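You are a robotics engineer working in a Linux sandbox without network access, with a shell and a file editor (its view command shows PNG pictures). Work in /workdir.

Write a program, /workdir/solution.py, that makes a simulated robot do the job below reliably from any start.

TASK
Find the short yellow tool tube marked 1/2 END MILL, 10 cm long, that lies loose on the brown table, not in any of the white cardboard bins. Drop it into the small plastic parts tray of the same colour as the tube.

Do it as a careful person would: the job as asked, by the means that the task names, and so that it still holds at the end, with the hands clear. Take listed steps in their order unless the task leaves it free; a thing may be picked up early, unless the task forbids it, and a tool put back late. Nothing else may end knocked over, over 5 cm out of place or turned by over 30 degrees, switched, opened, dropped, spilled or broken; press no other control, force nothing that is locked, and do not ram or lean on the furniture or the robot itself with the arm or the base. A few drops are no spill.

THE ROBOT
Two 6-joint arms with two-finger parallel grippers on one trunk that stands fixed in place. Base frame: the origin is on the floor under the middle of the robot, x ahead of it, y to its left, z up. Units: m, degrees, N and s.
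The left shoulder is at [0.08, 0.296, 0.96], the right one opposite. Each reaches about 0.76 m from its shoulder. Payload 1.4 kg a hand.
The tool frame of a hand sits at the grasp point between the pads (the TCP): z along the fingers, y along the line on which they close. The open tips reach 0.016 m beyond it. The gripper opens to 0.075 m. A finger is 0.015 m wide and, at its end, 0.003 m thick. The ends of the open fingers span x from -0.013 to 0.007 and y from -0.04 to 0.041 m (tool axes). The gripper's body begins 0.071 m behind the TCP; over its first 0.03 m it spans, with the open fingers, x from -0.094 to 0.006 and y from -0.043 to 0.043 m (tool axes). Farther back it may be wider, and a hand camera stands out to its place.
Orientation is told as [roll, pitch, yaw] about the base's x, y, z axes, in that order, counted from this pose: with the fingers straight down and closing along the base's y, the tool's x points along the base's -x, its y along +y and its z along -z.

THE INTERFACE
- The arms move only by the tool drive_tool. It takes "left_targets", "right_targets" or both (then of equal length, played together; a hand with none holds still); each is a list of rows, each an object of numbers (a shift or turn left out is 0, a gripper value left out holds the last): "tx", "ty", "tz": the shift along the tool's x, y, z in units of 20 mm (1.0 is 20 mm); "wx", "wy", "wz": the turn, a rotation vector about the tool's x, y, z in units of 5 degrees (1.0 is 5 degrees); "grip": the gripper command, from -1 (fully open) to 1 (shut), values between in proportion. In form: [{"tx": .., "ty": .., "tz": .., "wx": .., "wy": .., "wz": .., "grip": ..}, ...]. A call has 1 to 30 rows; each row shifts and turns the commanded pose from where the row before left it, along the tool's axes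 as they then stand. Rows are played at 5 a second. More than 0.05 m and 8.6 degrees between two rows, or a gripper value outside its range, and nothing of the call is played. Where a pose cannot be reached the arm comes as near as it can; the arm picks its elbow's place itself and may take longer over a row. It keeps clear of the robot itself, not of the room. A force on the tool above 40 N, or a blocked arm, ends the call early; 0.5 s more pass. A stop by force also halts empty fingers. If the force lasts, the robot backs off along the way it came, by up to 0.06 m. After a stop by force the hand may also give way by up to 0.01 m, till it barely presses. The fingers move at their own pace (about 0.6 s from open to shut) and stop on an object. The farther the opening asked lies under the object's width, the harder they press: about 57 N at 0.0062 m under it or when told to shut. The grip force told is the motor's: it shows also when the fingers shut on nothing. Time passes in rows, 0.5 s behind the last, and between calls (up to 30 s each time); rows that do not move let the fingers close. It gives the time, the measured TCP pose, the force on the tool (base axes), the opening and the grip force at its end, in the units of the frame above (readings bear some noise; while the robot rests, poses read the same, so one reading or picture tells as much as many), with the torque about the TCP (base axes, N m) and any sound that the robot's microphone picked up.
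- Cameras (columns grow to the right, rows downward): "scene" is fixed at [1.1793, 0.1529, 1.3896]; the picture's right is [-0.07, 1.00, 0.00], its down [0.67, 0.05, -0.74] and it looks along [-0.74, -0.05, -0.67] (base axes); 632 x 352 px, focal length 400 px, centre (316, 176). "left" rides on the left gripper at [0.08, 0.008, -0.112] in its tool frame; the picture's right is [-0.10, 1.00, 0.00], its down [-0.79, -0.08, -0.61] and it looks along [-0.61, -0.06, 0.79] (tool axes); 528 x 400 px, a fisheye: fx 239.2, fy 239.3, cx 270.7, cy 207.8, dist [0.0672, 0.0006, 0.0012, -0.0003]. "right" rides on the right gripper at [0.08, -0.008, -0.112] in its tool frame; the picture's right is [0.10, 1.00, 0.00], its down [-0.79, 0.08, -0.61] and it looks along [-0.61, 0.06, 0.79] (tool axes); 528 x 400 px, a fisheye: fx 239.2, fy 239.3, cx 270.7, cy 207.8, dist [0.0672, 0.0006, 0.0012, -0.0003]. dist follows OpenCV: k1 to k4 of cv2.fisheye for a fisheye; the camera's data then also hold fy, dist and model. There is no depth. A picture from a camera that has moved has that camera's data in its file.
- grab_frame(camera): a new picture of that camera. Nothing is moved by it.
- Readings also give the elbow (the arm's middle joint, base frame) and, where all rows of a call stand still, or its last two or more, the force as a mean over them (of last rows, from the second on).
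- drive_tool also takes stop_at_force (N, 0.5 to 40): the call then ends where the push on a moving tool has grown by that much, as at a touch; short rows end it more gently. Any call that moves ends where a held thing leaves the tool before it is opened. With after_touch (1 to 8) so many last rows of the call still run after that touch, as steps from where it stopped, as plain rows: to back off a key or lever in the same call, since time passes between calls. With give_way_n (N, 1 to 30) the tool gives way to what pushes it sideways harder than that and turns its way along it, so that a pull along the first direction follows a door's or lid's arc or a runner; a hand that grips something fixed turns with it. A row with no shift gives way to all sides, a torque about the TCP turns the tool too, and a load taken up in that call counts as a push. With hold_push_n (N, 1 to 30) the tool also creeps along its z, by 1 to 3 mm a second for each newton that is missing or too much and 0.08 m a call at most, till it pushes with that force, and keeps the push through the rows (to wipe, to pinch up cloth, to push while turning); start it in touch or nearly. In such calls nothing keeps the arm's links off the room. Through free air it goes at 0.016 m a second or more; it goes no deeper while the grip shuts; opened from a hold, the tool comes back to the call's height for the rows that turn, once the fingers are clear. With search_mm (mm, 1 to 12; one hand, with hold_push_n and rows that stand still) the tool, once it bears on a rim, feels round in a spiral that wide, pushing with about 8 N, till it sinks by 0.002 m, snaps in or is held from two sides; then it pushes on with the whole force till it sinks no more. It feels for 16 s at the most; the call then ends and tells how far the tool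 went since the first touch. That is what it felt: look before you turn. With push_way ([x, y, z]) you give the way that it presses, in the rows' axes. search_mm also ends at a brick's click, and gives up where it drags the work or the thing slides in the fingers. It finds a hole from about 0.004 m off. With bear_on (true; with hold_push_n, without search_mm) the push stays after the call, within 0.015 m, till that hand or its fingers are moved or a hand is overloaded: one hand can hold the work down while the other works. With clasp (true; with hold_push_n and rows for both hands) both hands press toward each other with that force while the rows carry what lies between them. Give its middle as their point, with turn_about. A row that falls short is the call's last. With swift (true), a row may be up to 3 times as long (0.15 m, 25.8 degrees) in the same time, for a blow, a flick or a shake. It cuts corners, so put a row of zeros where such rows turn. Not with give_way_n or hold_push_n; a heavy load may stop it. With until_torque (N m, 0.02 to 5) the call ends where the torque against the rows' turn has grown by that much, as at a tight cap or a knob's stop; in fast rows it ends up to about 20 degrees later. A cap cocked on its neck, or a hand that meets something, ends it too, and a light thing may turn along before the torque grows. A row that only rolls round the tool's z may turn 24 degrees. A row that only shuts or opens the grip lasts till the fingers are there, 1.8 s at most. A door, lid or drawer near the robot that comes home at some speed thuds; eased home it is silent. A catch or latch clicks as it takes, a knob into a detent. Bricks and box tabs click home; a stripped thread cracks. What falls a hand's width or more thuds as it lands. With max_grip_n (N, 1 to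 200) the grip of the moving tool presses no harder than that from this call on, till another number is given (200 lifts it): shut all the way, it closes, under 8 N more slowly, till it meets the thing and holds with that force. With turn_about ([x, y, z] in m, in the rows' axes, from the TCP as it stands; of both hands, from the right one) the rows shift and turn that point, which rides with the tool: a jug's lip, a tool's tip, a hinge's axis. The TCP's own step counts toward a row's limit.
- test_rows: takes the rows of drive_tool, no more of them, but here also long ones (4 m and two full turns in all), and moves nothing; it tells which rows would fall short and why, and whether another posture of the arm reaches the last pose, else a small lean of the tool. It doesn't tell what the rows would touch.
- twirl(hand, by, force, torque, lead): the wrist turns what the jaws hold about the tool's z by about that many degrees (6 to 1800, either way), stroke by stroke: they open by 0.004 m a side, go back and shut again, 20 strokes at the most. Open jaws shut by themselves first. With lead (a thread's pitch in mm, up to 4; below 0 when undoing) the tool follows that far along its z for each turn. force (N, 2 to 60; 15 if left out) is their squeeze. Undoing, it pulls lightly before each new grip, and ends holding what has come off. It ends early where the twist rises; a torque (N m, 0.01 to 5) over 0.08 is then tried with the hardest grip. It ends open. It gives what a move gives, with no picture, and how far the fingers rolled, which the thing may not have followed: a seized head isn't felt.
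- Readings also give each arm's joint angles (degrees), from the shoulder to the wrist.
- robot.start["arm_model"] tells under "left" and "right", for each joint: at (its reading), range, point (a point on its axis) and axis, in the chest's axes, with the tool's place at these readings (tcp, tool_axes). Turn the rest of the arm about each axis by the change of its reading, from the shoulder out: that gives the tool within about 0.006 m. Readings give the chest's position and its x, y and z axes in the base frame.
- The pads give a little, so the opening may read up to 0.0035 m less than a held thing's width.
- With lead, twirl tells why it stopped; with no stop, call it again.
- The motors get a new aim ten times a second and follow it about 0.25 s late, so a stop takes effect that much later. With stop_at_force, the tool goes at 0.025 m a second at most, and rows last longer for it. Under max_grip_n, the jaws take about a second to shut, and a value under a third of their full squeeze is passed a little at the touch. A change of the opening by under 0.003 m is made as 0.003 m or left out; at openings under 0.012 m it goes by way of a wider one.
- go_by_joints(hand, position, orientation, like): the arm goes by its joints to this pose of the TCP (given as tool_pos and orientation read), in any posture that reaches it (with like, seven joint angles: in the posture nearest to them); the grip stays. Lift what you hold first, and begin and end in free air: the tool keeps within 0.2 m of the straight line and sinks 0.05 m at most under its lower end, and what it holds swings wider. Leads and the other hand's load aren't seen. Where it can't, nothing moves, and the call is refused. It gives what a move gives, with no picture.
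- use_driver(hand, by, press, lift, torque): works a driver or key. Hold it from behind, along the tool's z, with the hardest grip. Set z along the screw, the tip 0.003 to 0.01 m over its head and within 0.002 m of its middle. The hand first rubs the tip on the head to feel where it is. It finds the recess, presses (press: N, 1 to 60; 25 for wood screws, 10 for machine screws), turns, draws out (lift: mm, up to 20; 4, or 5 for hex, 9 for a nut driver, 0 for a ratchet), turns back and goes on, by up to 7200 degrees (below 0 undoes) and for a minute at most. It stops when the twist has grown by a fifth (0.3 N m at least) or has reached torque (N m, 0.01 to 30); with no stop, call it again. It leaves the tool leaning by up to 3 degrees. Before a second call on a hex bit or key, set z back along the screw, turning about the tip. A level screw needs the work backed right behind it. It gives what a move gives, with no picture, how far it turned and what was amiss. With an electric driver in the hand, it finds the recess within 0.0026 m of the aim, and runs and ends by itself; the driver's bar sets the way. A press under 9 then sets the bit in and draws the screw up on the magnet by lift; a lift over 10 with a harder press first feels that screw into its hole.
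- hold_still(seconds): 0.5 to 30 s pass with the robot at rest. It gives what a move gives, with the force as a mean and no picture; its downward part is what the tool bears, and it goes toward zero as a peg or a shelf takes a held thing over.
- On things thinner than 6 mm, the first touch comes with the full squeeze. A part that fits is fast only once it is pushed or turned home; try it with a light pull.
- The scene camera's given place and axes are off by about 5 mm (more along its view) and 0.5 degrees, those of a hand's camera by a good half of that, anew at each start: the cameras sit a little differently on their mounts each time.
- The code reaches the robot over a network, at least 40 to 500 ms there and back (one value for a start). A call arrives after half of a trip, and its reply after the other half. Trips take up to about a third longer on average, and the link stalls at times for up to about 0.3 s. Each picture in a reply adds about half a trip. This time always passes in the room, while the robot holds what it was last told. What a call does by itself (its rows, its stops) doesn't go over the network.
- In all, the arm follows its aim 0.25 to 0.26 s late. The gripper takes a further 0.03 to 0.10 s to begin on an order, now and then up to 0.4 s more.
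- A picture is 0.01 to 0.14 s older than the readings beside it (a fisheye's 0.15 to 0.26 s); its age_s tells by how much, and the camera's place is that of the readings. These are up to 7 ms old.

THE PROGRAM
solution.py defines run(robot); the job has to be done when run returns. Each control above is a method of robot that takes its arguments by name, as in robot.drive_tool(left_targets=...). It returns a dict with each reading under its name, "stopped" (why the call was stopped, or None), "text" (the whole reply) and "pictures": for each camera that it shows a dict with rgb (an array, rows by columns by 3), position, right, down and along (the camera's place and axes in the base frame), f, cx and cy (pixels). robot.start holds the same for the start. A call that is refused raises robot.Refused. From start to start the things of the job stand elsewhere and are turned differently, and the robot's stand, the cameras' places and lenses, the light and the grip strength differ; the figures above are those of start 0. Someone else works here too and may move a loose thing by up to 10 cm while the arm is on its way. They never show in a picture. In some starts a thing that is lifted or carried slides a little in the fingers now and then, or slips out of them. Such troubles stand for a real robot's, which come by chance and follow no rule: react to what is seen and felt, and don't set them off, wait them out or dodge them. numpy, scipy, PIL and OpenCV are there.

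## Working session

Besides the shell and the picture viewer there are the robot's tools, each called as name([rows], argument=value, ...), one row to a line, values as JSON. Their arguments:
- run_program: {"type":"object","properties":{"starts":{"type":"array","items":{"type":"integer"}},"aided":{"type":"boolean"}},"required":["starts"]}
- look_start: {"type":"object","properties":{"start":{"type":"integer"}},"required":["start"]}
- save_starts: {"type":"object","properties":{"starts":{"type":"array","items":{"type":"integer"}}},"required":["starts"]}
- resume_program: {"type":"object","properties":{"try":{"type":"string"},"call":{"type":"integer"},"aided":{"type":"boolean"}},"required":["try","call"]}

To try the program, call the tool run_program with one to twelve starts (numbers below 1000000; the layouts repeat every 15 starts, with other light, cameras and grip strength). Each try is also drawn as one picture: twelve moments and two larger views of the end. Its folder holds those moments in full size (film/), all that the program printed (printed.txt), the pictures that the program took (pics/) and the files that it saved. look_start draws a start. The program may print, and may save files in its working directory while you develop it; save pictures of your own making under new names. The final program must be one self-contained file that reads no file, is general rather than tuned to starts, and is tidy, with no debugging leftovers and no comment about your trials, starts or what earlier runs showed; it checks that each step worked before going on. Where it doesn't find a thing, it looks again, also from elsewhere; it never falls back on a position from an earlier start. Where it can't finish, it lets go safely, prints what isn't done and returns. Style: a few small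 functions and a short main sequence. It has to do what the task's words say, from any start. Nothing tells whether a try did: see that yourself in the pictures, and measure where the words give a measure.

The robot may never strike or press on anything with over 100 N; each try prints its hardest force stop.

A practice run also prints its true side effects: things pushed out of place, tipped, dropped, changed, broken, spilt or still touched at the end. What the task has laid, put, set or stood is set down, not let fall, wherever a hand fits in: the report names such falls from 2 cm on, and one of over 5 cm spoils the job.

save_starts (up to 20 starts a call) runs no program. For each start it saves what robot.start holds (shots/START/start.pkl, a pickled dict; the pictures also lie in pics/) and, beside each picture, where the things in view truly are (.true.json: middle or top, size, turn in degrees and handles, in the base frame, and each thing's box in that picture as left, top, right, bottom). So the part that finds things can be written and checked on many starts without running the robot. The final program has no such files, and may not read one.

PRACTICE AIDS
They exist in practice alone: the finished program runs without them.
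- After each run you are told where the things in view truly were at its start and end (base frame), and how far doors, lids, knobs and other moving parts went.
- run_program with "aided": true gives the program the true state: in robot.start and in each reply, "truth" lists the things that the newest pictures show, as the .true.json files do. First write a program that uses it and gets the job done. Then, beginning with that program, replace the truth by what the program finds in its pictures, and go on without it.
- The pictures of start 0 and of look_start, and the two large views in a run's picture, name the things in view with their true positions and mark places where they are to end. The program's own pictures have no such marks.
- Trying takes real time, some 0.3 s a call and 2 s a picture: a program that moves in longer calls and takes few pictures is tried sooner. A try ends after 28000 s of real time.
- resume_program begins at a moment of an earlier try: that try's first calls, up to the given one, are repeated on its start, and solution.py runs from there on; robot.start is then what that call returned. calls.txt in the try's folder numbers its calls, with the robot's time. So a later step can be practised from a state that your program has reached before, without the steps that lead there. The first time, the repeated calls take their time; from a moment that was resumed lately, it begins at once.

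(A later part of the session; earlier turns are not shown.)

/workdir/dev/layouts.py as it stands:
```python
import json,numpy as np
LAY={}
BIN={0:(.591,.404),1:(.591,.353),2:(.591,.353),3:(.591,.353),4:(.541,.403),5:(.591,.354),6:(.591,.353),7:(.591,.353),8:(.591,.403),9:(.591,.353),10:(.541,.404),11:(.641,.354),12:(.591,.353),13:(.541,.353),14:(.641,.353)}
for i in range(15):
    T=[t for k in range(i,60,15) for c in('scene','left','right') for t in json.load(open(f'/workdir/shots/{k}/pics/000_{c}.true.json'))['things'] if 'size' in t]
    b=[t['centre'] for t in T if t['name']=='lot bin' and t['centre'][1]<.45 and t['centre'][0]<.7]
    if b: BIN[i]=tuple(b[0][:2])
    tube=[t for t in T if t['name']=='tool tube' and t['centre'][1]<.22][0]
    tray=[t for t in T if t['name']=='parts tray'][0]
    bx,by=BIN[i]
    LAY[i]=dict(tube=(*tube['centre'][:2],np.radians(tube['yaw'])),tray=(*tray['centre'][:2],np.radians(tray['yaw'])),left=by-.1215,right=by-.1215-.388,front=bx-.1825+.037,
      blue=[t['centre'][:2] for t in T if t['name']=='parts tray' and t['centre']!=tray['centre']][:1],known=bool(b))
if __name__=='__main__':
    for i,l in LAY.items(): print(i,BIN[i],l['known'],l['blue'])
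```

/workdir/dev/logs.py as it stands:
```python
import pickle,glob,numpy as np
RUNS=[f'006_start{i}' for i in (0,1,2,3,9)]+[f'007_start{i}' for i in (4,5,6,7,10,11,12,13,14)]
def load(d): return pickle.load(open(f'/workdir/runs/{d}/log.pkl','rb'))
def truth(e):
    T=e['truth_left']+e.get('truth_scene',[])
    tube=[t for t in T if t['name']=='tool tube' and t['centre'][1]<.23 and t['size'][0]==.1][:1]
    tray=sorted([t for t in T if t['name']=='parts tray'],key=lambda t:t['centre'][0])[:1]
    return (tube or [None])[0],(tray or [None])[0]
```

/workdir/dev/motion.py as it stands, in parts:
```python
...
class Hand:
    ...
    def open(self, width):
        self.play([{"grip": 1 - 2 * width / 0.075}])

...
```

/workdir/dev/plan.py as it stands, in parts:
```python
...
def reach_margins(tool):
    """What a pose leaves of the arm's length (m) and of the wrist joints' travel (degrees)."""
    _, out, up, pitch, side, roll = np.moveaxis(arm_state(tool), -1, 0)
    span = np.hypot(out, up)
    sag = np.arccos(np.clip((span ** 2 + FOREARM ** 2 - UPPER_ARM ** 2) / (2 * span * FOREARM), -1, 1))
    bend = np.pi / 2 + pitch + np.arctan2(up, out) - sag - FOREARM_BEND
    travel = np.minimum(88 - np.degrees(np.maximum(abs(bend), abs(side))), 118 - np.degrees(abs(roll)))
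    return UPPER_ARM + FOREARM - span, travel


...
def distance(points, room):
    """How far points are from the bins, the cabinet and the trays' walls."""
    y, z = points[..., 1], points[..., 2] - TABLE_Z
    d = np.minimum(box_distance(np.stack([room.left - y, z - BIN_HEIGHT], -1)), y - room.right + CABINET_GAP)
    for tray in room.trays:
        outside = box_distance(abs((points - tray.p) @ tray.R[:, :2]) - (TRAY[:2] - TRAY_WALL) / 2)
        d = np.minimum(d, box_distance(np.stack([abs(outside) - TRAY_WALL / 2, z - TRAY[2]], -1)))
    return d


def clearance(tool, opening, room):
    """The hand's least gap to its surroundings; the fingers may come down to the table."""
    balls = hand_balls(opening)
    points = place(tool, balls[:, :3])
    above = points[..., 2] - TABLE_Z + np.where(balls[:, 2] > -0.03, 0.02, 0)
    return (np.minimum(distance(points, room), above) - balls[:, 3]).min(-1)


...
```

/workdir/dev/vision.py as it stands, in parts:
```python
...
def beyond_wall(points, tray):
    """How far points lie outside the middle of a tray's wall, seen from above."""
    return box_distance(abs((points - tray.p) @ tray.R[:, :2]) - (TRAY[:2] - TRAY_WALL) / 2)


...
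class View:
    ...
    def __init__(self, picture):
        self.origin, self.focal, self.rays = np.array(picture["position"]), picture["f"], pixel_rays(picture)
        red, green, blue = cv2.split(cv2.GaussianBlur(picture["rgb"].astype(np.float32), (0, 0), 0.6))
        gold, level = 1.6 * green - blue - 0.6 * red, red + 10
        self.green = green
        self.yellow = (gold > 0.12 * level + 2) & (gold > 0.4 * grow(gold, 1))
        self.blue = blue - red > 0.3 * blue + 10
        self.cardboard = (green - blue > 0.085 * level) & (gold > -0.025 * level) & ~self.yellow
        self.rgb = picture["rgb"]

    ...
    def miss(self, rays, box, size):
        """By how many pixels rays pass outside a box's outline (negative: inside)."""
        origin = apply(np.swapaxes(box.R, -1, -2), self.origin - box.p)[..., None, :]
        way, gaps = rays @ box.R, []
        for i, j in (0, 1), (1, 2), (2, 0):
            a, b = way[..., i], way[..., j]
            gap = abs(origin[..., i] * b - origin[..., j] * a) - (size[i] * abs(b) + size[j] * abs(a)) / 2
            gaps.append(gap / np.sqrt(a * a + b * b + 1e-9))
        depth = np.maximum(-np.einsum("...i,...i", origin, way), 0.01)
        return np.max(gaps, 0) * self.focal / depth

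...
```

View /tmp/m0.png

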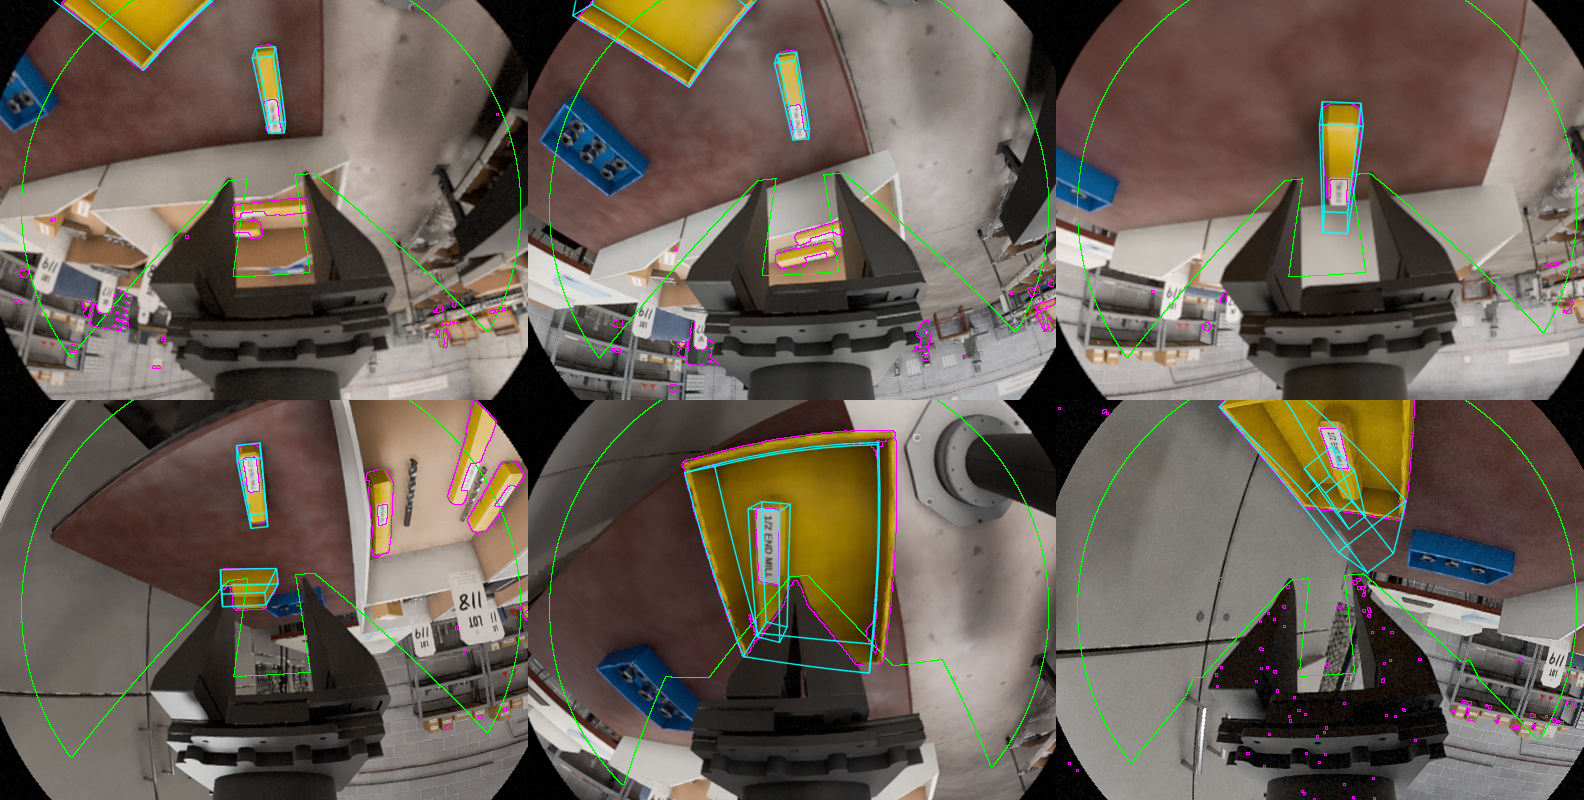

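```bash
cd /workdir && cat > dev/main.py <<'E'
"""Put the short yellow tool tube that lies on the table into the yellow parts tray, with the left arm."""
from collections import namedtuple

import cv2
import numpy as np
from scipy.ndimage import binary_fill_holes
from scipy.spatial.transform import Rotation

# The things (m). The table's height is nominal: each picture of the hand camera corrects it.
TABLE_Z = 0.74
TUBE = np.array([0.100, 0.019, 0.019])
TUBE_OUTLINE = TUBE - [0.001, 0.002, 0.002]
TRAY, TRAY_WALL = np.array([0.140, 0.100, 0.030]), 0.003
BIN_HEIGHT = 0.093
AISLE = 0.47  # free width between the bins and the cabinet

# The left arm and its hand (m).
ARM_BASE = np.array([0.06, 0.30, 0.96])
SHOULDER, UPPER_ARM, FOREARM, FOREARM_BEND, WRIST = 0.02, 0.264, 0.2522, np.radians(13.76), 0.074
WRIST_TO_TCP = np.array([0.044, 0.0, 0.1663])
PINCH = np.array([-0.003, 0.0, 0.008])  # where the tube's axis lies between the pads
FULL_OPENING, RELEASE_OPENING, GRIP_FORCE = 0.075, 0.036, 25

# Poses to look from (x, y, z, heading, forward tilt), and heights over a grasp or release to look from.
VIEWPOINTS = [(0.36, 0.14, 0.98, -0.4, 0.6), (0.44, 0.02, 0.96, -0.45, 0.5), (0.52, 0.14, 0.95, -0.4, 0.6)]
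RIGHT_HAND_PARK = np.array([0.21, -0.18, 1.04])
HIGH, HOVER, NEAR = 0.12, 0.06, 0.028
GRASP_SPAN = np.array([0.036, 0.87, 0.6, 0.7])
DROP_SPAN = np.array([0.02, 0.025, 0.035, 0.8, 0.7, 1.2])
ERROR_SPAN = np.array([0.12, 0.12, 0.024])
ATTEMPTS = 8

UP = np.array([0.0, 0.0, 1.0])
DOWN = np.diag([-1.0, 1.0, -1.0])
Pose = namedtuple("Pose", "p R")


class Scene:
    """What the pictures have shown so far, and the error (two tilts, height) of the hand's readings."""

    def __init__(self):
        self.bins = self.tube = self.tray = self.blue_tray = self.held = None
        self.error = np.zeros(3)


class Setback(Exception):
    """A step didn't work; the job goes on from a new look at the table."""


# Geometry. All of it works on whole batches of poses as well.

def turn(axes, *angles):
    """Rotation matrix for turns (radians) about the named, co-moving axes."""
    total = np.eye(3)
    for axis, angle in zip(axes, angles):
        i, j = {"x": (1, 2), "y": (2, 0), "z": (0, 1)}[axis]
        step = np.tile(np.eye(3), np.shape(angle) + (1, 1))
        step[..., i, i] = step[..., j, j] = np.cos(angle)
        step[..., j, i], step[..., i, j] = np.sin(angle), -np.sin(angle)
        total = total @ step
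    return total


def apply(R, v):
    return (R @ np.asarray(v)[..., None])[..., 0]


def compose(a, b):
    return Pose(a.p + apply(a.R, b.p), a.R @ b.R)


def invert(a):
    back = np.swapaxes(a.R, -1, -2)
    return Pose(-apply(back, a.p), back)


def place(pose, points):
    return pose.p[..., None, :] + points @ np.swapaxes(pose.R, -1, -2)


def raised(pose, height):
    return Pose(pose.p + height * UP, pose.R)


def displaced(pose, error):
    """The pose tilted about x and y, and raised, by the three parts of an error."""
    return Pose(pose.p + error * UP, Rotation.from_rotvec(error * (1 - UP)).as_matrix() @ pose.R)


def corners(size):
    return np.array([[x, y, z] for x in (-.5, .5) for y in (-.5, .5) for z in (-.5, .5)]) * size


def box_distance(gaps):
    """Signed distance to a box from the gaps along its axes."""
    return np.linalg.norm(np.maximum(gaps, 0), axis=-1) + np.minimum(gaps.max(-1), 0)


def beyond_wall(points, tray):
    """How far points lie outside the middle of a tray's wall, seen from above."""
    return box_distance(abs((points - tray.p) @ tray.R[:, :2]) - (TRAY[:2] - TRAY_WALL) / 2)


def lying(v, size):
    """Pose of a box that lies on the table at v = (x, y, yaw)."""
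    return Pose(v * (1 - UP) + (TABLE_Z + size[2] / 2) * UP, turn("z", v[..., 2]))


def resting(v, tray):
    """Pose of the tube at rest at v = (x, y, yaw): on the table, on the tray's floor or across its rim."""
    flat, along = lying(v, TUBE), np.linspace(-0.045, 0.045, 16)
    beyond = beyond_wall(place(flat, along[:, None] * [1, 0, 0]), tray)
    under = np.where(abs(beyond) < 0.0035, TRAY[2], np.where(beyond < 0, TRAY_WALL, 0))
    back, front = np.mgrid[:8, 8:16].reshape(2, -1)
    slopes = (under[..., front] - under[..., back]) / (along[front] - along[back])
    heights = under[..., back] - slopes * along[back]
    slope = np.take_along_axis(slopes, heights.argmax(-1)[..., None], -1)[..., 0]
    return Pose(flat.p + heights.max(-1)[..., None] * UP, turn("zy", v[..., 2], -np.arctan(slope)))


def search(cost, centre, span):
    """The least cost within centre +- span and the values that give it, by repeated random sampling."""
    rng, low, high = np.random.default_rng(0), centre - span, centre + span
    v = np.vstack([centre, rng.uniform(low, high, (1000, len(span)))])
    for _ in range(20):
        costs = cost(v)
        best = v[np.argsort(costs)[:30]]
        v = np.vstack([best[0], rng.multivariate_normal(best[:10].mean(0), 1.8 * np.cov(best.T), 200).clip(low, high)])
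    return costs.min(), best[0]


def cheapest(results):
    return min(results, key=lambda result: result[0])


# The arm's reach.

def arm_state(tool):
    """Heading, wrist pivot (out and up from the shoulder) and the three wrist angles that give a tool pose."""
    w = tool.p - apply(tool.R, WRIST_TO_TCP) - ARM_BASE
    heading = np.arctan2(w[..., 1], w[..., 0])
    m = turn("z", -heading) @ tool.R @ DOWN
    pitch = np.arctan2(m[..., 0, 2], m[..., 2, 2])
    side = -np.arcsin(np.clip(m[..., 1, 2], -1, 1))
    roll = np.arctan2(m[..., 1, 0], m[..., 1, 1])
    out = np.hypot(w[..., 0], w[..., 1]) - SHOULDER + WRIST * np.sin(pitch)
    return np.stack([heading, out, w[..., 2] + WRIST * np.cos(pitch), pitch, side, roll], -1)


def arm_pose(state):
    heading, out, up, pitch, side, roll = np.moveaxis(state, -1, 0)
    R = turn("zyxz", heading, pitch, side, roll) @ DOWN
    out = out + SHOULDER - WRIST * np.sin(pitch)
    w = np.stack([out * np.cos(heading), out * np.sin(heading), up - WRIST * np.cos(pitch)], -1)
    return Pose(ARM_BASE + w + apply(R, WRIST_TO_TCP), R)


def reach_margins(tool):
    """What a pose leaves of the arm's length (m) and of the wrist joints' travel (degrees)."""
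    _, out, up, pitch, side, roll = np.moveaxis(arm_state(tool), -1, 0)
    span = np.hypot(out, up)
    sag = np.arccos(np.clip((span ** 2 + FOREARM ** 2 - UPPER_ARM ** 2) / (2 * span * FOREARM), -1, 1))
    bend = np.pi / 2 + pitch + np.arctan2(up, out) - sag - FOREARM_BEND
    travel = np.minimum(88 - np.degrees(np.maximum(abs(bend), abs(side))), 118 - np.degrees(abs(roll)))
    return UPPER_ARM + FOREARM - span, travel


def line(a, b, step):
    """Poses along the straight way from a to b, with the wrist turning evenly, kept within the arm's length."""
    start, end = arm_state(a), arm_state(b)
    count = max(np.linalg.norm(b.p - a.p) / step, np.degrees(abs(end - start)[[0, 3, 4, 5]].sum()) / 7, 1)
    t = np.linspace(0, 1, int(np.ceil(count)) + 1)[1:, None]
    state = arm_state(Pose(a.p + t * (b.p - a.p), arm_pose(start + t * (end - start)).R))
    state[:, 1:3] *= np.minimum(1, (UPPER_ARM + FOREARM - 0.0015) / np.hypot(state[:, 1:2], state[:, 2:3]))
    return arm_pose(state)


# Choosing how to grasp and where to let go.

def hand_balls(opening):
    """Balls (x, y, z, radius) in the tool frame that cover fingers, gripper body, camera and wrist."""
    w = opening / 2
    half = [(-0.003, w + 0.0015, 0.013, 0.003), (-0.004, w + 0.004, -0.006, 0.006),
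            (-0.002, w + 0.008, -0.028, 0.008), (-0.028, w + 0.008, -0.035, 0.008)]
    half += [(x, w + 0.021, -0.066, 0.009) for x in (-0.002, -0.03, -0.058, -0.086)]
    half += [(x, 0.033, -0.085, 0.012) for x in (-0.004, -0.044, -0.084)]
    balls = [(x, side * y, z, r) for x, y, z, r in half for side in (1, -1)]
    balls += [(0.084, 0.008, -0.117, 0.017), (0.05, 0.005, -0.12, 0.008), (0.015, 0.002, -0.122, 0.008)]
    return np.array(balls + [(-0.044, 0, z, 0.033) for z in (-0.12, -0.16, -0.2, -0.24)])


def distance(points, scene):
    """How far points are from the bins, the cabinet and the trays' walls."""
    y, z = points[..., 1], points[..., 2] - TABLE_Z
    gap = np.minimum(box_distance(np.stack([scene.bins - y, z - BIN_HEIGHT], -1)), y - scene.bins + AISLE)
    for tray in filter(None, (scene.tray, scene.blue_tray)):
        aside = abs(beyond_wall(points, tray)) - TRAY_WALL / 2
        gap = np.minimum(gap, box_distance(np.stack([aside, z - TRAY[2]], -1)))
    return gap


def clearance(tool, opening, scene):
    """The hand's least gap to its surroundings; the fingers may come down to the table."""
    balls = hand_balls(opening)
    points = place(tool, balls[:, :3])
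    above = points[..., 2] - TABLE_Z + np.where(balls[:, 2] > -0.03, 0.02, 0)
    return (np.minimum(distance(points, scene), above) - balls[:, 3]).min(-1)


def shortfall(value, wanted, unit):
    return (np.maximum(wanted - value, 0) / unit) ** 2


def pose_cost(tool, opening, scene):
    length, travel = reach_margins(displaced(tool, scene.error))
    gap = clearance(tool, opening, scene)
    return (shortfall(length, 0.02, 0.015) + shortfall(length, 0.005, 0.001) + shortfall(travel, 8, 3)
            + shortfall(gap, 0.025, 0.012) + shortfall(gap, 0.012, 0.003))


def backed_off(tool, height):
    """The pose that high over the tool's and, past the last stretch, a little back along the fingers."""
    back = UP - 0.5 * tool.R[..., 2]
    return Pose(tool.p + NEAR * UP + (height - NEAR) * back / back[..., 2:], tool.R)


def grasp_opening(v):
    return 0.044 + 0.035 * abs(np.sin(np.median(v[..., 3])))


def grasp_option(v, scene):
    """Cost, tool pose and the tube's pose in the hand for a grasp v = (offset, pitch, lean, yaw) on the tube."""
    offset, pitch, lean, yaw = np.moveaxis(v, -1, 0)
    skew = np.arctan(np.tan(yaw))
    pinch = np.stack([offset, 0 * offset, 0.009 * abs(np.sin(lean))], -1)
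    slanted, square = turn("zxy", skew, lean, pitch) @ DOWN, turn("y", pitch) @ DOWN
    tube = Pose(scene.tube.p, scene.tube.R @ turn("z", yaw - skew))
    tool = compose(tube, Pose(pinch - apply(slanted, PINCH), slanted))
    cost = ((offset / 0.022) ** 2 + ((pitch + 0.15) / 0.5) ** 2 + (lean / 0.2) ** 2 + (skew / 0.14) ** 2
            + pose_cost(tool, grasp_opening(v), scene)
            + 0.3 * pose_cost(backed_off(tool, HOVER), grasp_opening(v), scene))
    return cost, tool, invert(Pose(pinch - apply(square, PINCH), square))


def drop_option(v, scene, held=None):
    """Cost and tool pose for letting go with the tube at v = (x, y, height, yaw, pitch, roll) in the tray."""
    x, y, height, yaw, pitch, roll = np.moveaxis(v, -1, 0)
    fall = abs(height + DROP_SPAN[2]) + 0.006
    z = fall + TRAY_WALL + (TUBE[2] + TUBE[0] * abs(np.sin(pitch)) - TRAY[2]) / 2
    inside = Pose(np.stack([x, y, z], -1), turn("zyx", yaw, pitch, roll))
    tool = compose(compose(scene.tray, inside), invert(held or scene.held))
    footprint = place(Pose(inside.p, turn("z", yaw)), corners(TUBE))[..., :2]
    spare = (TRAY[:2] / 2 - TRAY_WALL - abs(footprint)).min((-1, -2))
    cost = ((fall / 0.022) ** 2 + (pitch / 0.35) ** 2 + (roll / 0.5) ** 2 + (y / 0.015) ** 2
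            + (np.sin(yaw) / 0.55) ** 2 + shortfall(spare, 0.017, 0.005) + pose_cost(tool, RELEASE_OPENING, scene))
    return cost, tool


def either_way(span):
    """Centres of search for both ways round: the yaw is the fourth value."""
    return [np.eye(len(span))[3] * yaw for yaw in (0, np.pi)]


def plan_grasp(scene):
    """The grasp that suits both the tube's place and a release in the tray."""
    def cost(v):
        grasp, _, held = grasp_option(v[:, :4], scene)
        return grasp + drop_option(v[:, 4:], scene, held)[0]
    return cheapest(search(cost, np.r_[a, b], np.r_[GRASP_SPAN, DROP_SPAN])
                    for a in either_way(GRASP_SPAN) for b in either_way(DROP_SPAN))[1][:4]


def plan_drop(scene):
    return cheapest(search(lambda v: drop_option(v, scene)[0], centre, DROP_SPAN)
                    for centre in either_way(DROP_SPAN))[1]


def adjust(option, plan, span, scene):
    """The plan, changed no more than the newest picture calls for."""
    return search(lambda v: option(v, scene)[0] + 200 * (((v - plan) / span) ** 2).sum(-1), plan, span / 3)[1]


def carry_height(start, end, scene):
    """The lowest height at which hand and tube get clear from one pose to the other."""
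    for height in np.arange(HOVER, HIGH, 0.02):
        way = line(backed_off(start, height), backed_off(end, height), 0.01)
        tube = place(compose(way, scene.held), corners(TUBE))
        if min(clearance(way, TUBE[1], scene).min(), distance(tube, scene).min()) > 0.02:
            return height
    return HIGH


# Seeing.

def grow(image, by):
    return cv2.dilate(image.astype(np.float32), np.ones((2 * by + 1,) * 2, np.uint8)).astype(image.dtype)


def pixel_rays(picture):
    v, u = np.indices(picture["rgb"].shape[:2])
    x, y = (u - picture["cx"]) / picture["f"], (v - picture["cy"]) / picture.get("fy", picture["f"])
    radius = np.hypot(x, y) + 1e-9
    angle = np.arctan(radius)
    if picture.get("model") == "fisheye":
        for _ in range(6):
            angle = radius / np.polyval(np.r_[picture["dist"][::-1], 1], angle ** 2)
    local = np.stack([x / radius * np.sin(angle), y / radius * np.sin(angle), np.cos(angle)], -1)
    return local @ np.array([picture["right"], picture["down"], picture["along"]])


class View:
    """One picture: colour masks, and a ray for each pixel in the frame of what carries the camera."""

    def __init__(self, picture, carrier, error):
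        self.carrier, self.error, self.focal = carrier, error, picture["f"]
        self.origin, self.rays = (picture["position"] - carrier.p) @ carrier.R, pixel_rays(picture) @ carrier.R
        red, self.green, blue = cv2.split(cv2.GaussianBlur(picture["rgb"].astype(np.float32), (0, 0), 0.6))
        gold = 1.6 * self.green - blue - 0.6 * red
        self.hue = gold / (red + 10)
        self.yellow = (gold > 0.12 * red + 7) & (gold > 0.4 * grow(gold, 1))
        self.blue = blue - red > 0.3 * blue + 10
        self.free = self.rays @ (picture["along"] @ carrier.R) > np.cos(np.radians(55))

    def hide_fingers(self, opening):
        face = self.origin + self.rays * (0.003 - self.origin[0]) / np.minimum(self.rays[..., :1], -1e-3)
        y, z = abs(face[..., 1]) - opening / 2, face[..., 2]
        self.free &= (z > 0.021) | (z > -0.055) & ((y < -0.006) | (y > 0.015 - 0.42 * z))

    def local(self, box, change=0.0):
        """A pose on the table as the carrier sees it, with the carrier's error changed by so much."""
        return compose(invert(displaced(self.carrier, -self.error - change)), box)

    def on_plane(self, height):
        """Where the rays meet the plane at this height over the table, and the area that each pixel has there."""
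        true = displaced(self.carrier, -self.error)
        origin, rays = true.p + true.R @ self.origin, self.rays @ true.R.T
        slope = np.maximum(-rays[..., 2], 1e-3)
        depth = (origin[2] - TABLE_Z - height) / slope
        return origin + depth[..., None] * rays, (depth / self.focal) ** 2 / slope

    def miss(self, rays, box, size):
        """By how many pixels rays pass outside a box's outline (negative: inside)."""
        origin = apply(np.swapaxes(box.R, -1, -2), self.origin - box.p)[..., None, :]
        way, gaps = rays @ box.R, []
        for i, j in (0, 1), (1, 2), (2, 0):
            a, b = way[..., i], way[..., j]
            gap = abs(origin[..., i] * b - origin[..., j] * a) - (size[i] * abs(b) + size[j] * abs(a)) / 2
            gaps.append(gap / np.sqrt(a * a + b * b + 1e-9))
        return np.max(gaps, 0) * self.focal / np.maximum(-np.einsum("...i,...i", origin, way), 0.01)

    def covered(self, box, size, margin=0.0):
        return self.miss(self.rays, box, size) < margin

    def sample(self, mask, count):
        return np.random.default_rng(0).permutation(self.rays[mask])[:count]

    def background(self, blob, labelled):
        """What can't be part of the blob's thing: other colours, save a white label."""
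        label = labelled & (self.green > 0.85 * np.percentile(self.green[blob], 85))
        return self.free & ~binary_fill_holes(blob | label | self.yellow)

    def fit(self, blob, background, size, model, starts):
        """Values for which the box at model(values) holds the blob and no background; None if there are none."""
        reach = int(0.5 * np.sqrt(blob.sum()) * size[0] / np.sqrt(size[0] * size[1]))
        inner = self.sample(blob & grow(~binary_fill_holes(blob), 1), 120)
        outer = self.sample(background & grow(~background & self.free, 1) & grow(blob, reach), 180)

        def cost(v, centre, span):
            box = model(v)
            wrong = np.concatenate([self.miss(inner, box, size), -self.miss(outer, box, size)], -1)
            return np.log1p(np.maximum(wrong + 0.3, 0) ** 2).sum(-1) / 120 + 0.2 * (((v - centre) / span) ** 2).sum(-1)
        v = cheapest(search(lambda v: cost(v, *start), *start) for start in starts)[1]
        inside = self.covered(model(v), size, 1.5)
        core = self.covered(model(v), size, -1) & self.free
        self.stats = inside[blob].mean(), background[core].mean() if core.any() else 1, blob[core].mean() if core.any() else 0
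        return v if core.any() and inside[blob].mean() > 0.85 and background[core].mean() < 0.08 else None


def find_bins(view, before):
    """The y at which the brown table ends and the row of bins begins; as before where the picture doesn't tell."""
    foot, top = view.on_plane(0)[0], view.on_plane(BIN_HEIGHT)[0]
    x, y = np.moveaxis(np.where(foot[..., 1:2] > top[..., 1:2], foot, top), -1, 0)[:2]
    strip = view.free & ~view.yellow & ~view.blue & (x > 0.5) & (x < 0.7)
    ys = np.arange(0.05, 0.45, 0.002) if before is None else before + np.arange(-0.05, 0.05, 0.002)
    rows = [view.hue[strip & (abs(y - at) < 0.002)] for at in ys]
    if min(map(len, rows)) < 5:
        return before
    hue = np.clip([np.median(row) for row in rows], -0.15, 0.05)
    edge = np.cumsum(hue - hue.mean())[:-1].argmin() + 1
    view.step = hue[edge:].mean() - hue[:edge].mean()
    return ys[edge] if hue[edge:].mean() - hue[:edge].mean() > 0.06 else before


def blobs(view, mask, bins, least):
    """The mask's patches on the open table with at least this area (m2), as (middle, pixels), largest first."""
    points, area = view.on_plane(0.015)
    top = view.on_plane(BIN_HEIGHT)[0]
    mask = mask & view.free & (abs(points[..., 0] - 0.65) < 0.35) & (points[..., 1] > bins - AISLE - 0.03)
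    mask &= np.maximum(points[..., 1], top[..., 1]) < bins + 0.015
    count, labels = cv2.connectedComponents(grow(mask, 2).astype(np.uint8))
    patches = sorted((mask & (labels == label) for label in range(1, count)), key=lambda blob: -area[blob].sum())
    return [(np.average(points[blob], 0, area[blob]), blob) for blob in patches[:3] if area[blob].sum() > least]


def locate(view, patches, size, pose_at, before):
    """Pose of the box that explains one of the patches, tried first where it was before; corrects the view's error."""
    def model(v):
        return view.local(pose_at(v[..., :3]), v[..., 3:])
    for middle, blob in patches:
        background = view.background(blob, labelled=size is TUBE_OUTLINE)
        tries = [[(np.r_[middle[:2], yaw, 0, 0, 0], np.r_[0.06, 0.06, 0.9, ERROR_SPAN]) for yaw in (-1, 0, 1)]]
        if before:
            yaw = np.arctan2(before.R[1, 0], before.R[0, 0])
            tries.insert(0, [(np.r_[before.p[:2], yaw, 0, 0, 0], np.r_[0.045, 0.045, 0.2, ERROR_SPAN])])
        for starts in tries:
            v = view.fit(blob, background, size, model, starts)
            if v is not None:
                view.error = view.error + v[3:]
                return pose_at(v[:3])
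    return None


def find_tray(view, mask, bins, before):
    return locate(view, blobs(view, mask, bins, 0.006), TRAY, lambda v: lying(v, TRAY), before)


def find_tube(view, scene):
    """The yellow thing of the tube's size that lies on the open table or sticks out of the tray."""
    view.free &= ~view.covered(view.local(scene.tray), TRAY + 0.004, 2)
    patches = blobs(view, view.yellow, scene.bins, 0.0003)
    return locate(view, patches, TUBE_OUTLINE, lambda v: resting(v, scene.tray), scene.tube)


def find_held(view, before):
    """The tube's pose between the fingers, where it can have slid and swivelled."""
    def model(v):
        swivel = turn("y", v[..., 3])
        return compose(Pose(PINCH + v[..., :3] - apply(swivel, PINCH), swivel), before)
    blob = view.yellow & view.free & view.covered(before, TUBE + [0.07, 0.01, 0.04])
    if blob.sum() < 200:
        return None
    starts = [(np.zeros(4), np.array([0.035, 0.006, 0.025, 0.7]))]
    v = view.fit(blob, view.background(blob, labelled=True), TUBE_OUTLINE, model, starts)
    return None if v is None else model(v)
E
cat > /tmp/e2.py <<'E'
import sys,time;sys.path.insert(0,'dev')
from main import *
from logs import *
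from layouts import LAY
np.set_printoptions(precision=1,suppress=True,linewidth=200)
gt=pickle.load(open('/tmp/gt.pkl','rb'))
def P(t,size): return lying(np.array([*t['centre'][:2],np.radians(t['yaw'])]),size)
def err(Q,t): return np.array([(Q.p[0]-t['centre'][0])*1000,(Q.p[1]-t['centre'][1])*1000,(np.degrees(np.arctan2(Q.R[1,0],Q.R[0,0]))-t['yaw']+90)%180-90])
sh=lambda e:np.r_[np.degrees(e[:2]),e[2]*1000]
for d in (sys.argv[1:] or RUNS):
    L=load(d);s=Scene();wall=LAY[int(d.split('start')[1])%15]['left'];s.bins=wall+.015
    s.tray=P(truth(L[0])[1],TRAY)
    for e in L:
        if e['tag'] not in('high','hover','near'):continue
        tube,tray=truth(e);t0=time.time()
        v=View(e['left'],Pose(*e['pose']),s.error);v.hide_fingers(e['width']);v.stats=None;v.step=0
        a=find_tray(v,v.yellow,s.bins,s.tray);s.tray=a or s.tray;sa=v.stats;e1=v.error
        b=find_bins(v,s.bins);s.bins=b
        t=find_tube(v,s);s.tube=t or s.tube;s.error=v.error
        print(d[9:],'%-5s %.1fs'%(e['tag'],time.time()-t0),'gt',gt[d,e['tag']][[3,4,2]],'e',sh(e1) if a else '',sh(v.error),'wall %.0f %.2f'%((b-wall)*1000,v.step),'tray',a and err(a,tray),sa and (np.array(sa)*100).astype(int),'tube',t and err(t,tube),(np.array(v.stats)*100).astype(int))
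E
python /tmp/e2.py
```

```text
0 high  0.3s gt [-0.5  1.2 29. ] e [-2.6 -2.6  2.1] [ 2.2 -2.2 10.9] wall -5 0.18 tray [ -1.6 -10.8  -2.8] [100   0 100] tube [  0.6 -18.1   0.7] [99  0 58]
0 hover 0.2s gt [-2.8 -0.3 12.9] e [-1.7 -2.5  7.5] [ 0.9 -1.8 10.4] wall -5 0.00 tray [-8.4 -9.5 -2.1] [100   0 100] tube [ 0.9 -9.9  0.4] [99  0 61]
0 near  0.4s gt [-4.  -0.2 11.1] e [-0.5 -1.6 11.8] [-0.5 -1.6 11.8] wall -5 0.00 tray [ -5.  -10.4  -1.6] [100   0  53] tube None [99 21 65]
1 high  0.3s gt [-3.6 -1.4 -5.6] e [-2.3 -0.4  1.6] [-4.8  1.4  2.1] wall -5 0.15 tray [20.9 -6.3  3.8] [100   0 100] tube [10.8  1.5  3.3] [97  0 54]
1 hover 0.2s gt [-3.1 -0.8 -2.6] e [-2.8  0.7  0.3] [-5.8  2.1  2.9] wall -3 0.16 tray [22.6 -3.3  3.4] [100   0 100] tube [8.7 2.1 3.9] [98  0 58]
1 near  0.2s gt [-2.9 -0.7 -1. ] e [-4.1  1.7 -1.3] [-6.7  1.5  2.2] wall -3 0.15 tray [19.2  0.4  2.1] [100   0 100] tube [ 7.5 -0.3  4.1] [99  0 57]
2 high  0.3s gt [-0.5 -0.9 -4. ] e [ 0.2 -0.2  0.1] [-1.2  1.3  1.8] wall 15 0.00 tray [ 5.1 -3.5  0.4] [100   0 100] tube [ 7.9 -1.2  0.2] [98  0 60]
2 hover 0.1s gt [-0.1 -0.6 -1.7] e  [-1.8 -0.7 -3.6] wall -1 0.14 tray None None tube [ 9.4 -4.2 -0.4] [98  0 63]
2 near  0.1s gt [ 0.3 -0.1  0.5] e  [-1.8 -0.8 -2.7] wall -1 0.00 tray None None tube [12.  -7.  -0.6] [99  1 70]
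3 high  0.5s gt [ 0.6 -4.8 15.7] e [-1.7 -3.1  6.4] [-4.3  1.5 13.5] wall 15 0.00 tray [ 5.2 -8.6 -2.8] [100   0  65] tube [11.1  0.3  0.1] [100   0  57]
3 hover 0.2s gt [-0.7 -4.3  9.5] e [-1.9 -1.2 14.3] [-0.   0.3 15.4] wall 15 0.00 tray [-3.1 -4.1 -7.4] [100   1  98] tube [-1.6 -8.5  0.1] [99  0 57]
3 near  0.2s gt [-0.6 -4.  10.3] e [-0.8 -1.  18.1] [-0.7 -1.5 11.2] wall 15 0.00 tray [-1.6 -6.  -8.4] [100   2  97] tube [-3.7 -9.7  0.4] [99  0 56]
9 high  0.3s gt [-5.2 10.5  5.7] e  [-2.5  5.   2.2] wall -11 0.15 tray None None tube [ 3.8  5.6 -1.6] [99  0 70]
9 hover 0.2s gt [-1.2  4.8 -0.8] e  [-6.3  7.7  5.9] wall 3 0.14 tray None None tube [ 4.2  3.  -1.7] [99  0 78]
9 near  0.2s gt [-1.5  4.6 -1.7] e  [-7.3  7.6  2.6] wall 25 0.13 tray None None tube [ 1.4 -0.2 -2.2] [100   0  84]
4 high  0.3s gt [ 1.7 -2.   4.4] e [ 0.8 -1.6  1.4] [3.6 0.3 6.8] wall -3 0.14 tray [-5.7 -4.8 -3.1] [100   0  99] tube [ 5.8 -9.8 -2.3] [100   0  57]
4 hover 0.2s gt [ 1.4 -2.   3.1] e [ 1.3 -1.2  4.4] [4.  0.8 5.7] wall -3 0.00 tray [-8.1 -6.8 -3. ] [100   0  99] tube [ 1.3 -7.9 -1.7] [99  0 57]
4 near  0.2s gt [ 1.2 -1.4  3.7] e [ 1.4 -1.   4.7] [ 4.  -0.8  3.5] wall -3 0.00 tray [-10.1  -7.7  -3.4] [100   0 100] tube [-1.1 -6.4 -1.9] [99  0 55]
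5 high  0.2s gt [-14.6   6.2  33.1] e  [-1.   5.7  2.2] wall -5 0.13 tray None None tube [-1.9  4.4 -2.3] [99  0 71]
5 hover 0.1s gt [-6.5  8.6 12.2] e  [-5.6  7.9  9.3] wall -1 0.14 tray None None tube [-5.3  0.6 -2.6] [100   0  78]
5 near  0.1s gt [10.2 -0.2 14.3] e  [-6.2  8.4  3.4] wall -3 0.11 tray None None tube [-7.  -2.  -2.3] [100   0  86]
6 high  0.3s gt [ 0.2  2.4 -0.8] e [0.6 2.2 0.1] [-0.6  6.7  2. ] wall 15 0.00 tray [-2.7  2.2  0.5] [100   0  99] tube [ 7.7  5.  -0.6] [99  0 66]
6 hover 0.2s gt [ 1.   3.1 -3. ] e [ 0.5  3.8 -9. ] [-0.5 10.6  1.7] wall 15 0.00 tray [ 5.1 -5.9 -0.3] [100   0  99] tube [10.7  3.2  0.3] [100   0  73]
6 near  0.2s gt [ 1.5  2.5 -2.6] e [ 1.5  4.9 -5.5] [5.3 7.  4.9] wall 15 0.00 tray [ 6.1 -4.8  0. ] [100   6  91] tube [0.2 2.5 0.4] [100   0  79]
7 high  0.2s gt [ 0.3 -2.3  5.2] e  [ 0.  -0.1  5.2] wall -1 0.15 tray None None tube [ 2.8 -6.7 -4.7] [94  0 52]
7 hover 0.1s gt [ 1.9 -3.1  5.9] e  [ 0.3 -0.2  6.7] wall -1 0.00 tray None None tube [ 0.9 -9.6 -6.3] [95  0 53]
7 near  0.1s gt [ 1.1 -3.   5.7] e  [0.6 5.5 7.2] wall -1 0.00 tray None None tube [  1.  -10.   -4.1] [98  0 53]
10 high  0.3s gt [ 1.  -0.5  2. ] e [ 0.6 -0.3  0.5] [5.2 3.2 9.8] wall 3 0.15 tray [-4.   0.9 -1.8] [100   0 100] tube [  7.7 -11.   -1.9] [99  0 56]
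10 hover 0.2s gt [0.9 0.2 2.5] e [0.7 1.6 5. ] [-0.1  4.  12. ] wall -1 0.15 tray [-5.3  2.6 -2.6] [100   0  99] tube [-0.3  0.2 -2.4] [99  0 60]
10 near  0.2s gt [0.9 0.3 0.6] e [-0.1  2.4  1.9] [-0.6  1.8  4.6] wall 3 0.14 tray [-9.   4.8 -3.9] [100   0 100] tube [ 2.   1.9 -2.3] [99  0 61]
11 high  0.3s gt [ 0.1 -4.   9. ] e [-0.7 -3.2  7.2] [ 2.6 -0.8 13.4] wall -5 0.17 tray [ 7.6 -4.8 -0.4] [100   0 100] tube [ 11.8 -13.7   0.7] [100   0  71]
11 hover 0.2s gt [ 1.  -4.2 12.5] e [ 1.3 -3.1 17.3] [-0.1 -2.7 12.7] wall -13 0.16 tray [ 4.  -1.8  0.5] [100   0 100] tube [ 5.5 -3.6 -0.4] [100   0  94]
11 near  0.2s gt [ 0.  -4.1  7.9] e [ 0.5 -3.6 11.9] [ 0.8 -2.8  5.2] wall -11 0.14 tray [ 4.7 -3.9  0.1] [100   0 100] tube [12.1 -9.4 -2.2] [100   1  98]
12 high  0.3s gt [ 3.  -0.1 10.1] e [ 1.7 -0.7  4.3] [ 4.2  2.5 12.3] wall 3 0.14 tray [-8.8 -5.  -3.1] [100   0 100] tube [ 3.7 -8.8 -2.6] [100   0  75]
12 hover 0.4s gt [ 1.9 -0.2  6. ] e [2.7 0.  9.2] [2.3 1.  7.1] wall -9 0.12 tray [-9.  -3.1 -3.1] [89  0 99] tube [ 0.7 -5.3 -4.1] [100   0  88]
12 near  0.2s gt [ 2.1 -0.2  7.3] e [ 2.3 -0.   8.3] [2.2 1.4 8.4] wall -7 0.09 tray [-9.7 -2.8 -3.3] [ 88   0 100] tube [-0.7 -6.6 -5.4] [100   0  94]
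13 high  0.3s gt [-5.2  7.5  4.1] e [-0.7 -0.8  1.2] [-1.9  2.3  0.1] wall 3 0.15 tray [7.1 1.3 3.3] [100   0  99] tube [8.4 0.4 3.4] [100   0  68]
13 hover 0.2s gt [-2.6  0.9 -0.7] e [-2.6  1.8  1.1] [-5.3  4.3  3.9] wall 11 0.14 tray [12.3  6.7  3.3] [100   0 100] tube [6.8 4.1 3.2] [99  0 76]
13 near  0.2s gt [-3.5  3.   1. ] e [-4.3  4.7  4.2] [-6.4  5.1  0.4] wall 21 0.12 tray [9.6 5.7 2.7] [100   0  99] tube [3.9 2.5 3. ] [99  1 81]
14 high  0.3s gt [ 1.2 -2.1  0.9] e [-0.4 -1.   2.6] [-1.4  3.   6.5] wall 1 0.14 tray [2.6 5.2 0.9] [100   0 100] tube [10.1  3.4  1.6] [99  0 74]
14 hover 0.2s gt [-0.7 -0.8 -0.3] e [-2.5  2.   8.1] [-4.2  5.2  8.2] wall 7 0.13 tray [0.  8.5 0.2] [100   0 100] tube [5.8 2.8 1.2] [100   0  81]
14 near  0.2s gt [ 2.5 -1.   4.6] e [-3.5  4.2 11.2] [-4.8  3.8  5.8] wall 19 0.10 tray [-3.5  7.6 -1.7] [100   0 100] tube [ 1.2 -0.7  0.6] [100   0  86]
```

```bash
cd /workdir && cat > /tmp/z.py <<'E'
import sys;sys.path.insert(0,'dev')
from logs import *
import cv2
ims=[]
for a in sys.argv[1:]:
    d,tag=a.split(':');e=[e for e in load(d) if e['tag']==tag][0]
    im=e['left']['rgb'][60:280,215:335]
    ims.append(cv2.resize(np.clip(255*(im/255)**.8,0,255).astype(np.uint8),None,fx=2.6,fy=2.6,interpolation=cv2.INTER_CUBIC))
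cv2.imwrite('/tmp/m0.png',np.hstack(ims)[...,::-1])
E
python /tmp/z.py 006_start0:near 007_start4:near 007_start7:near 007_start6:near 007_start13:near
```

```text
(no output)
```

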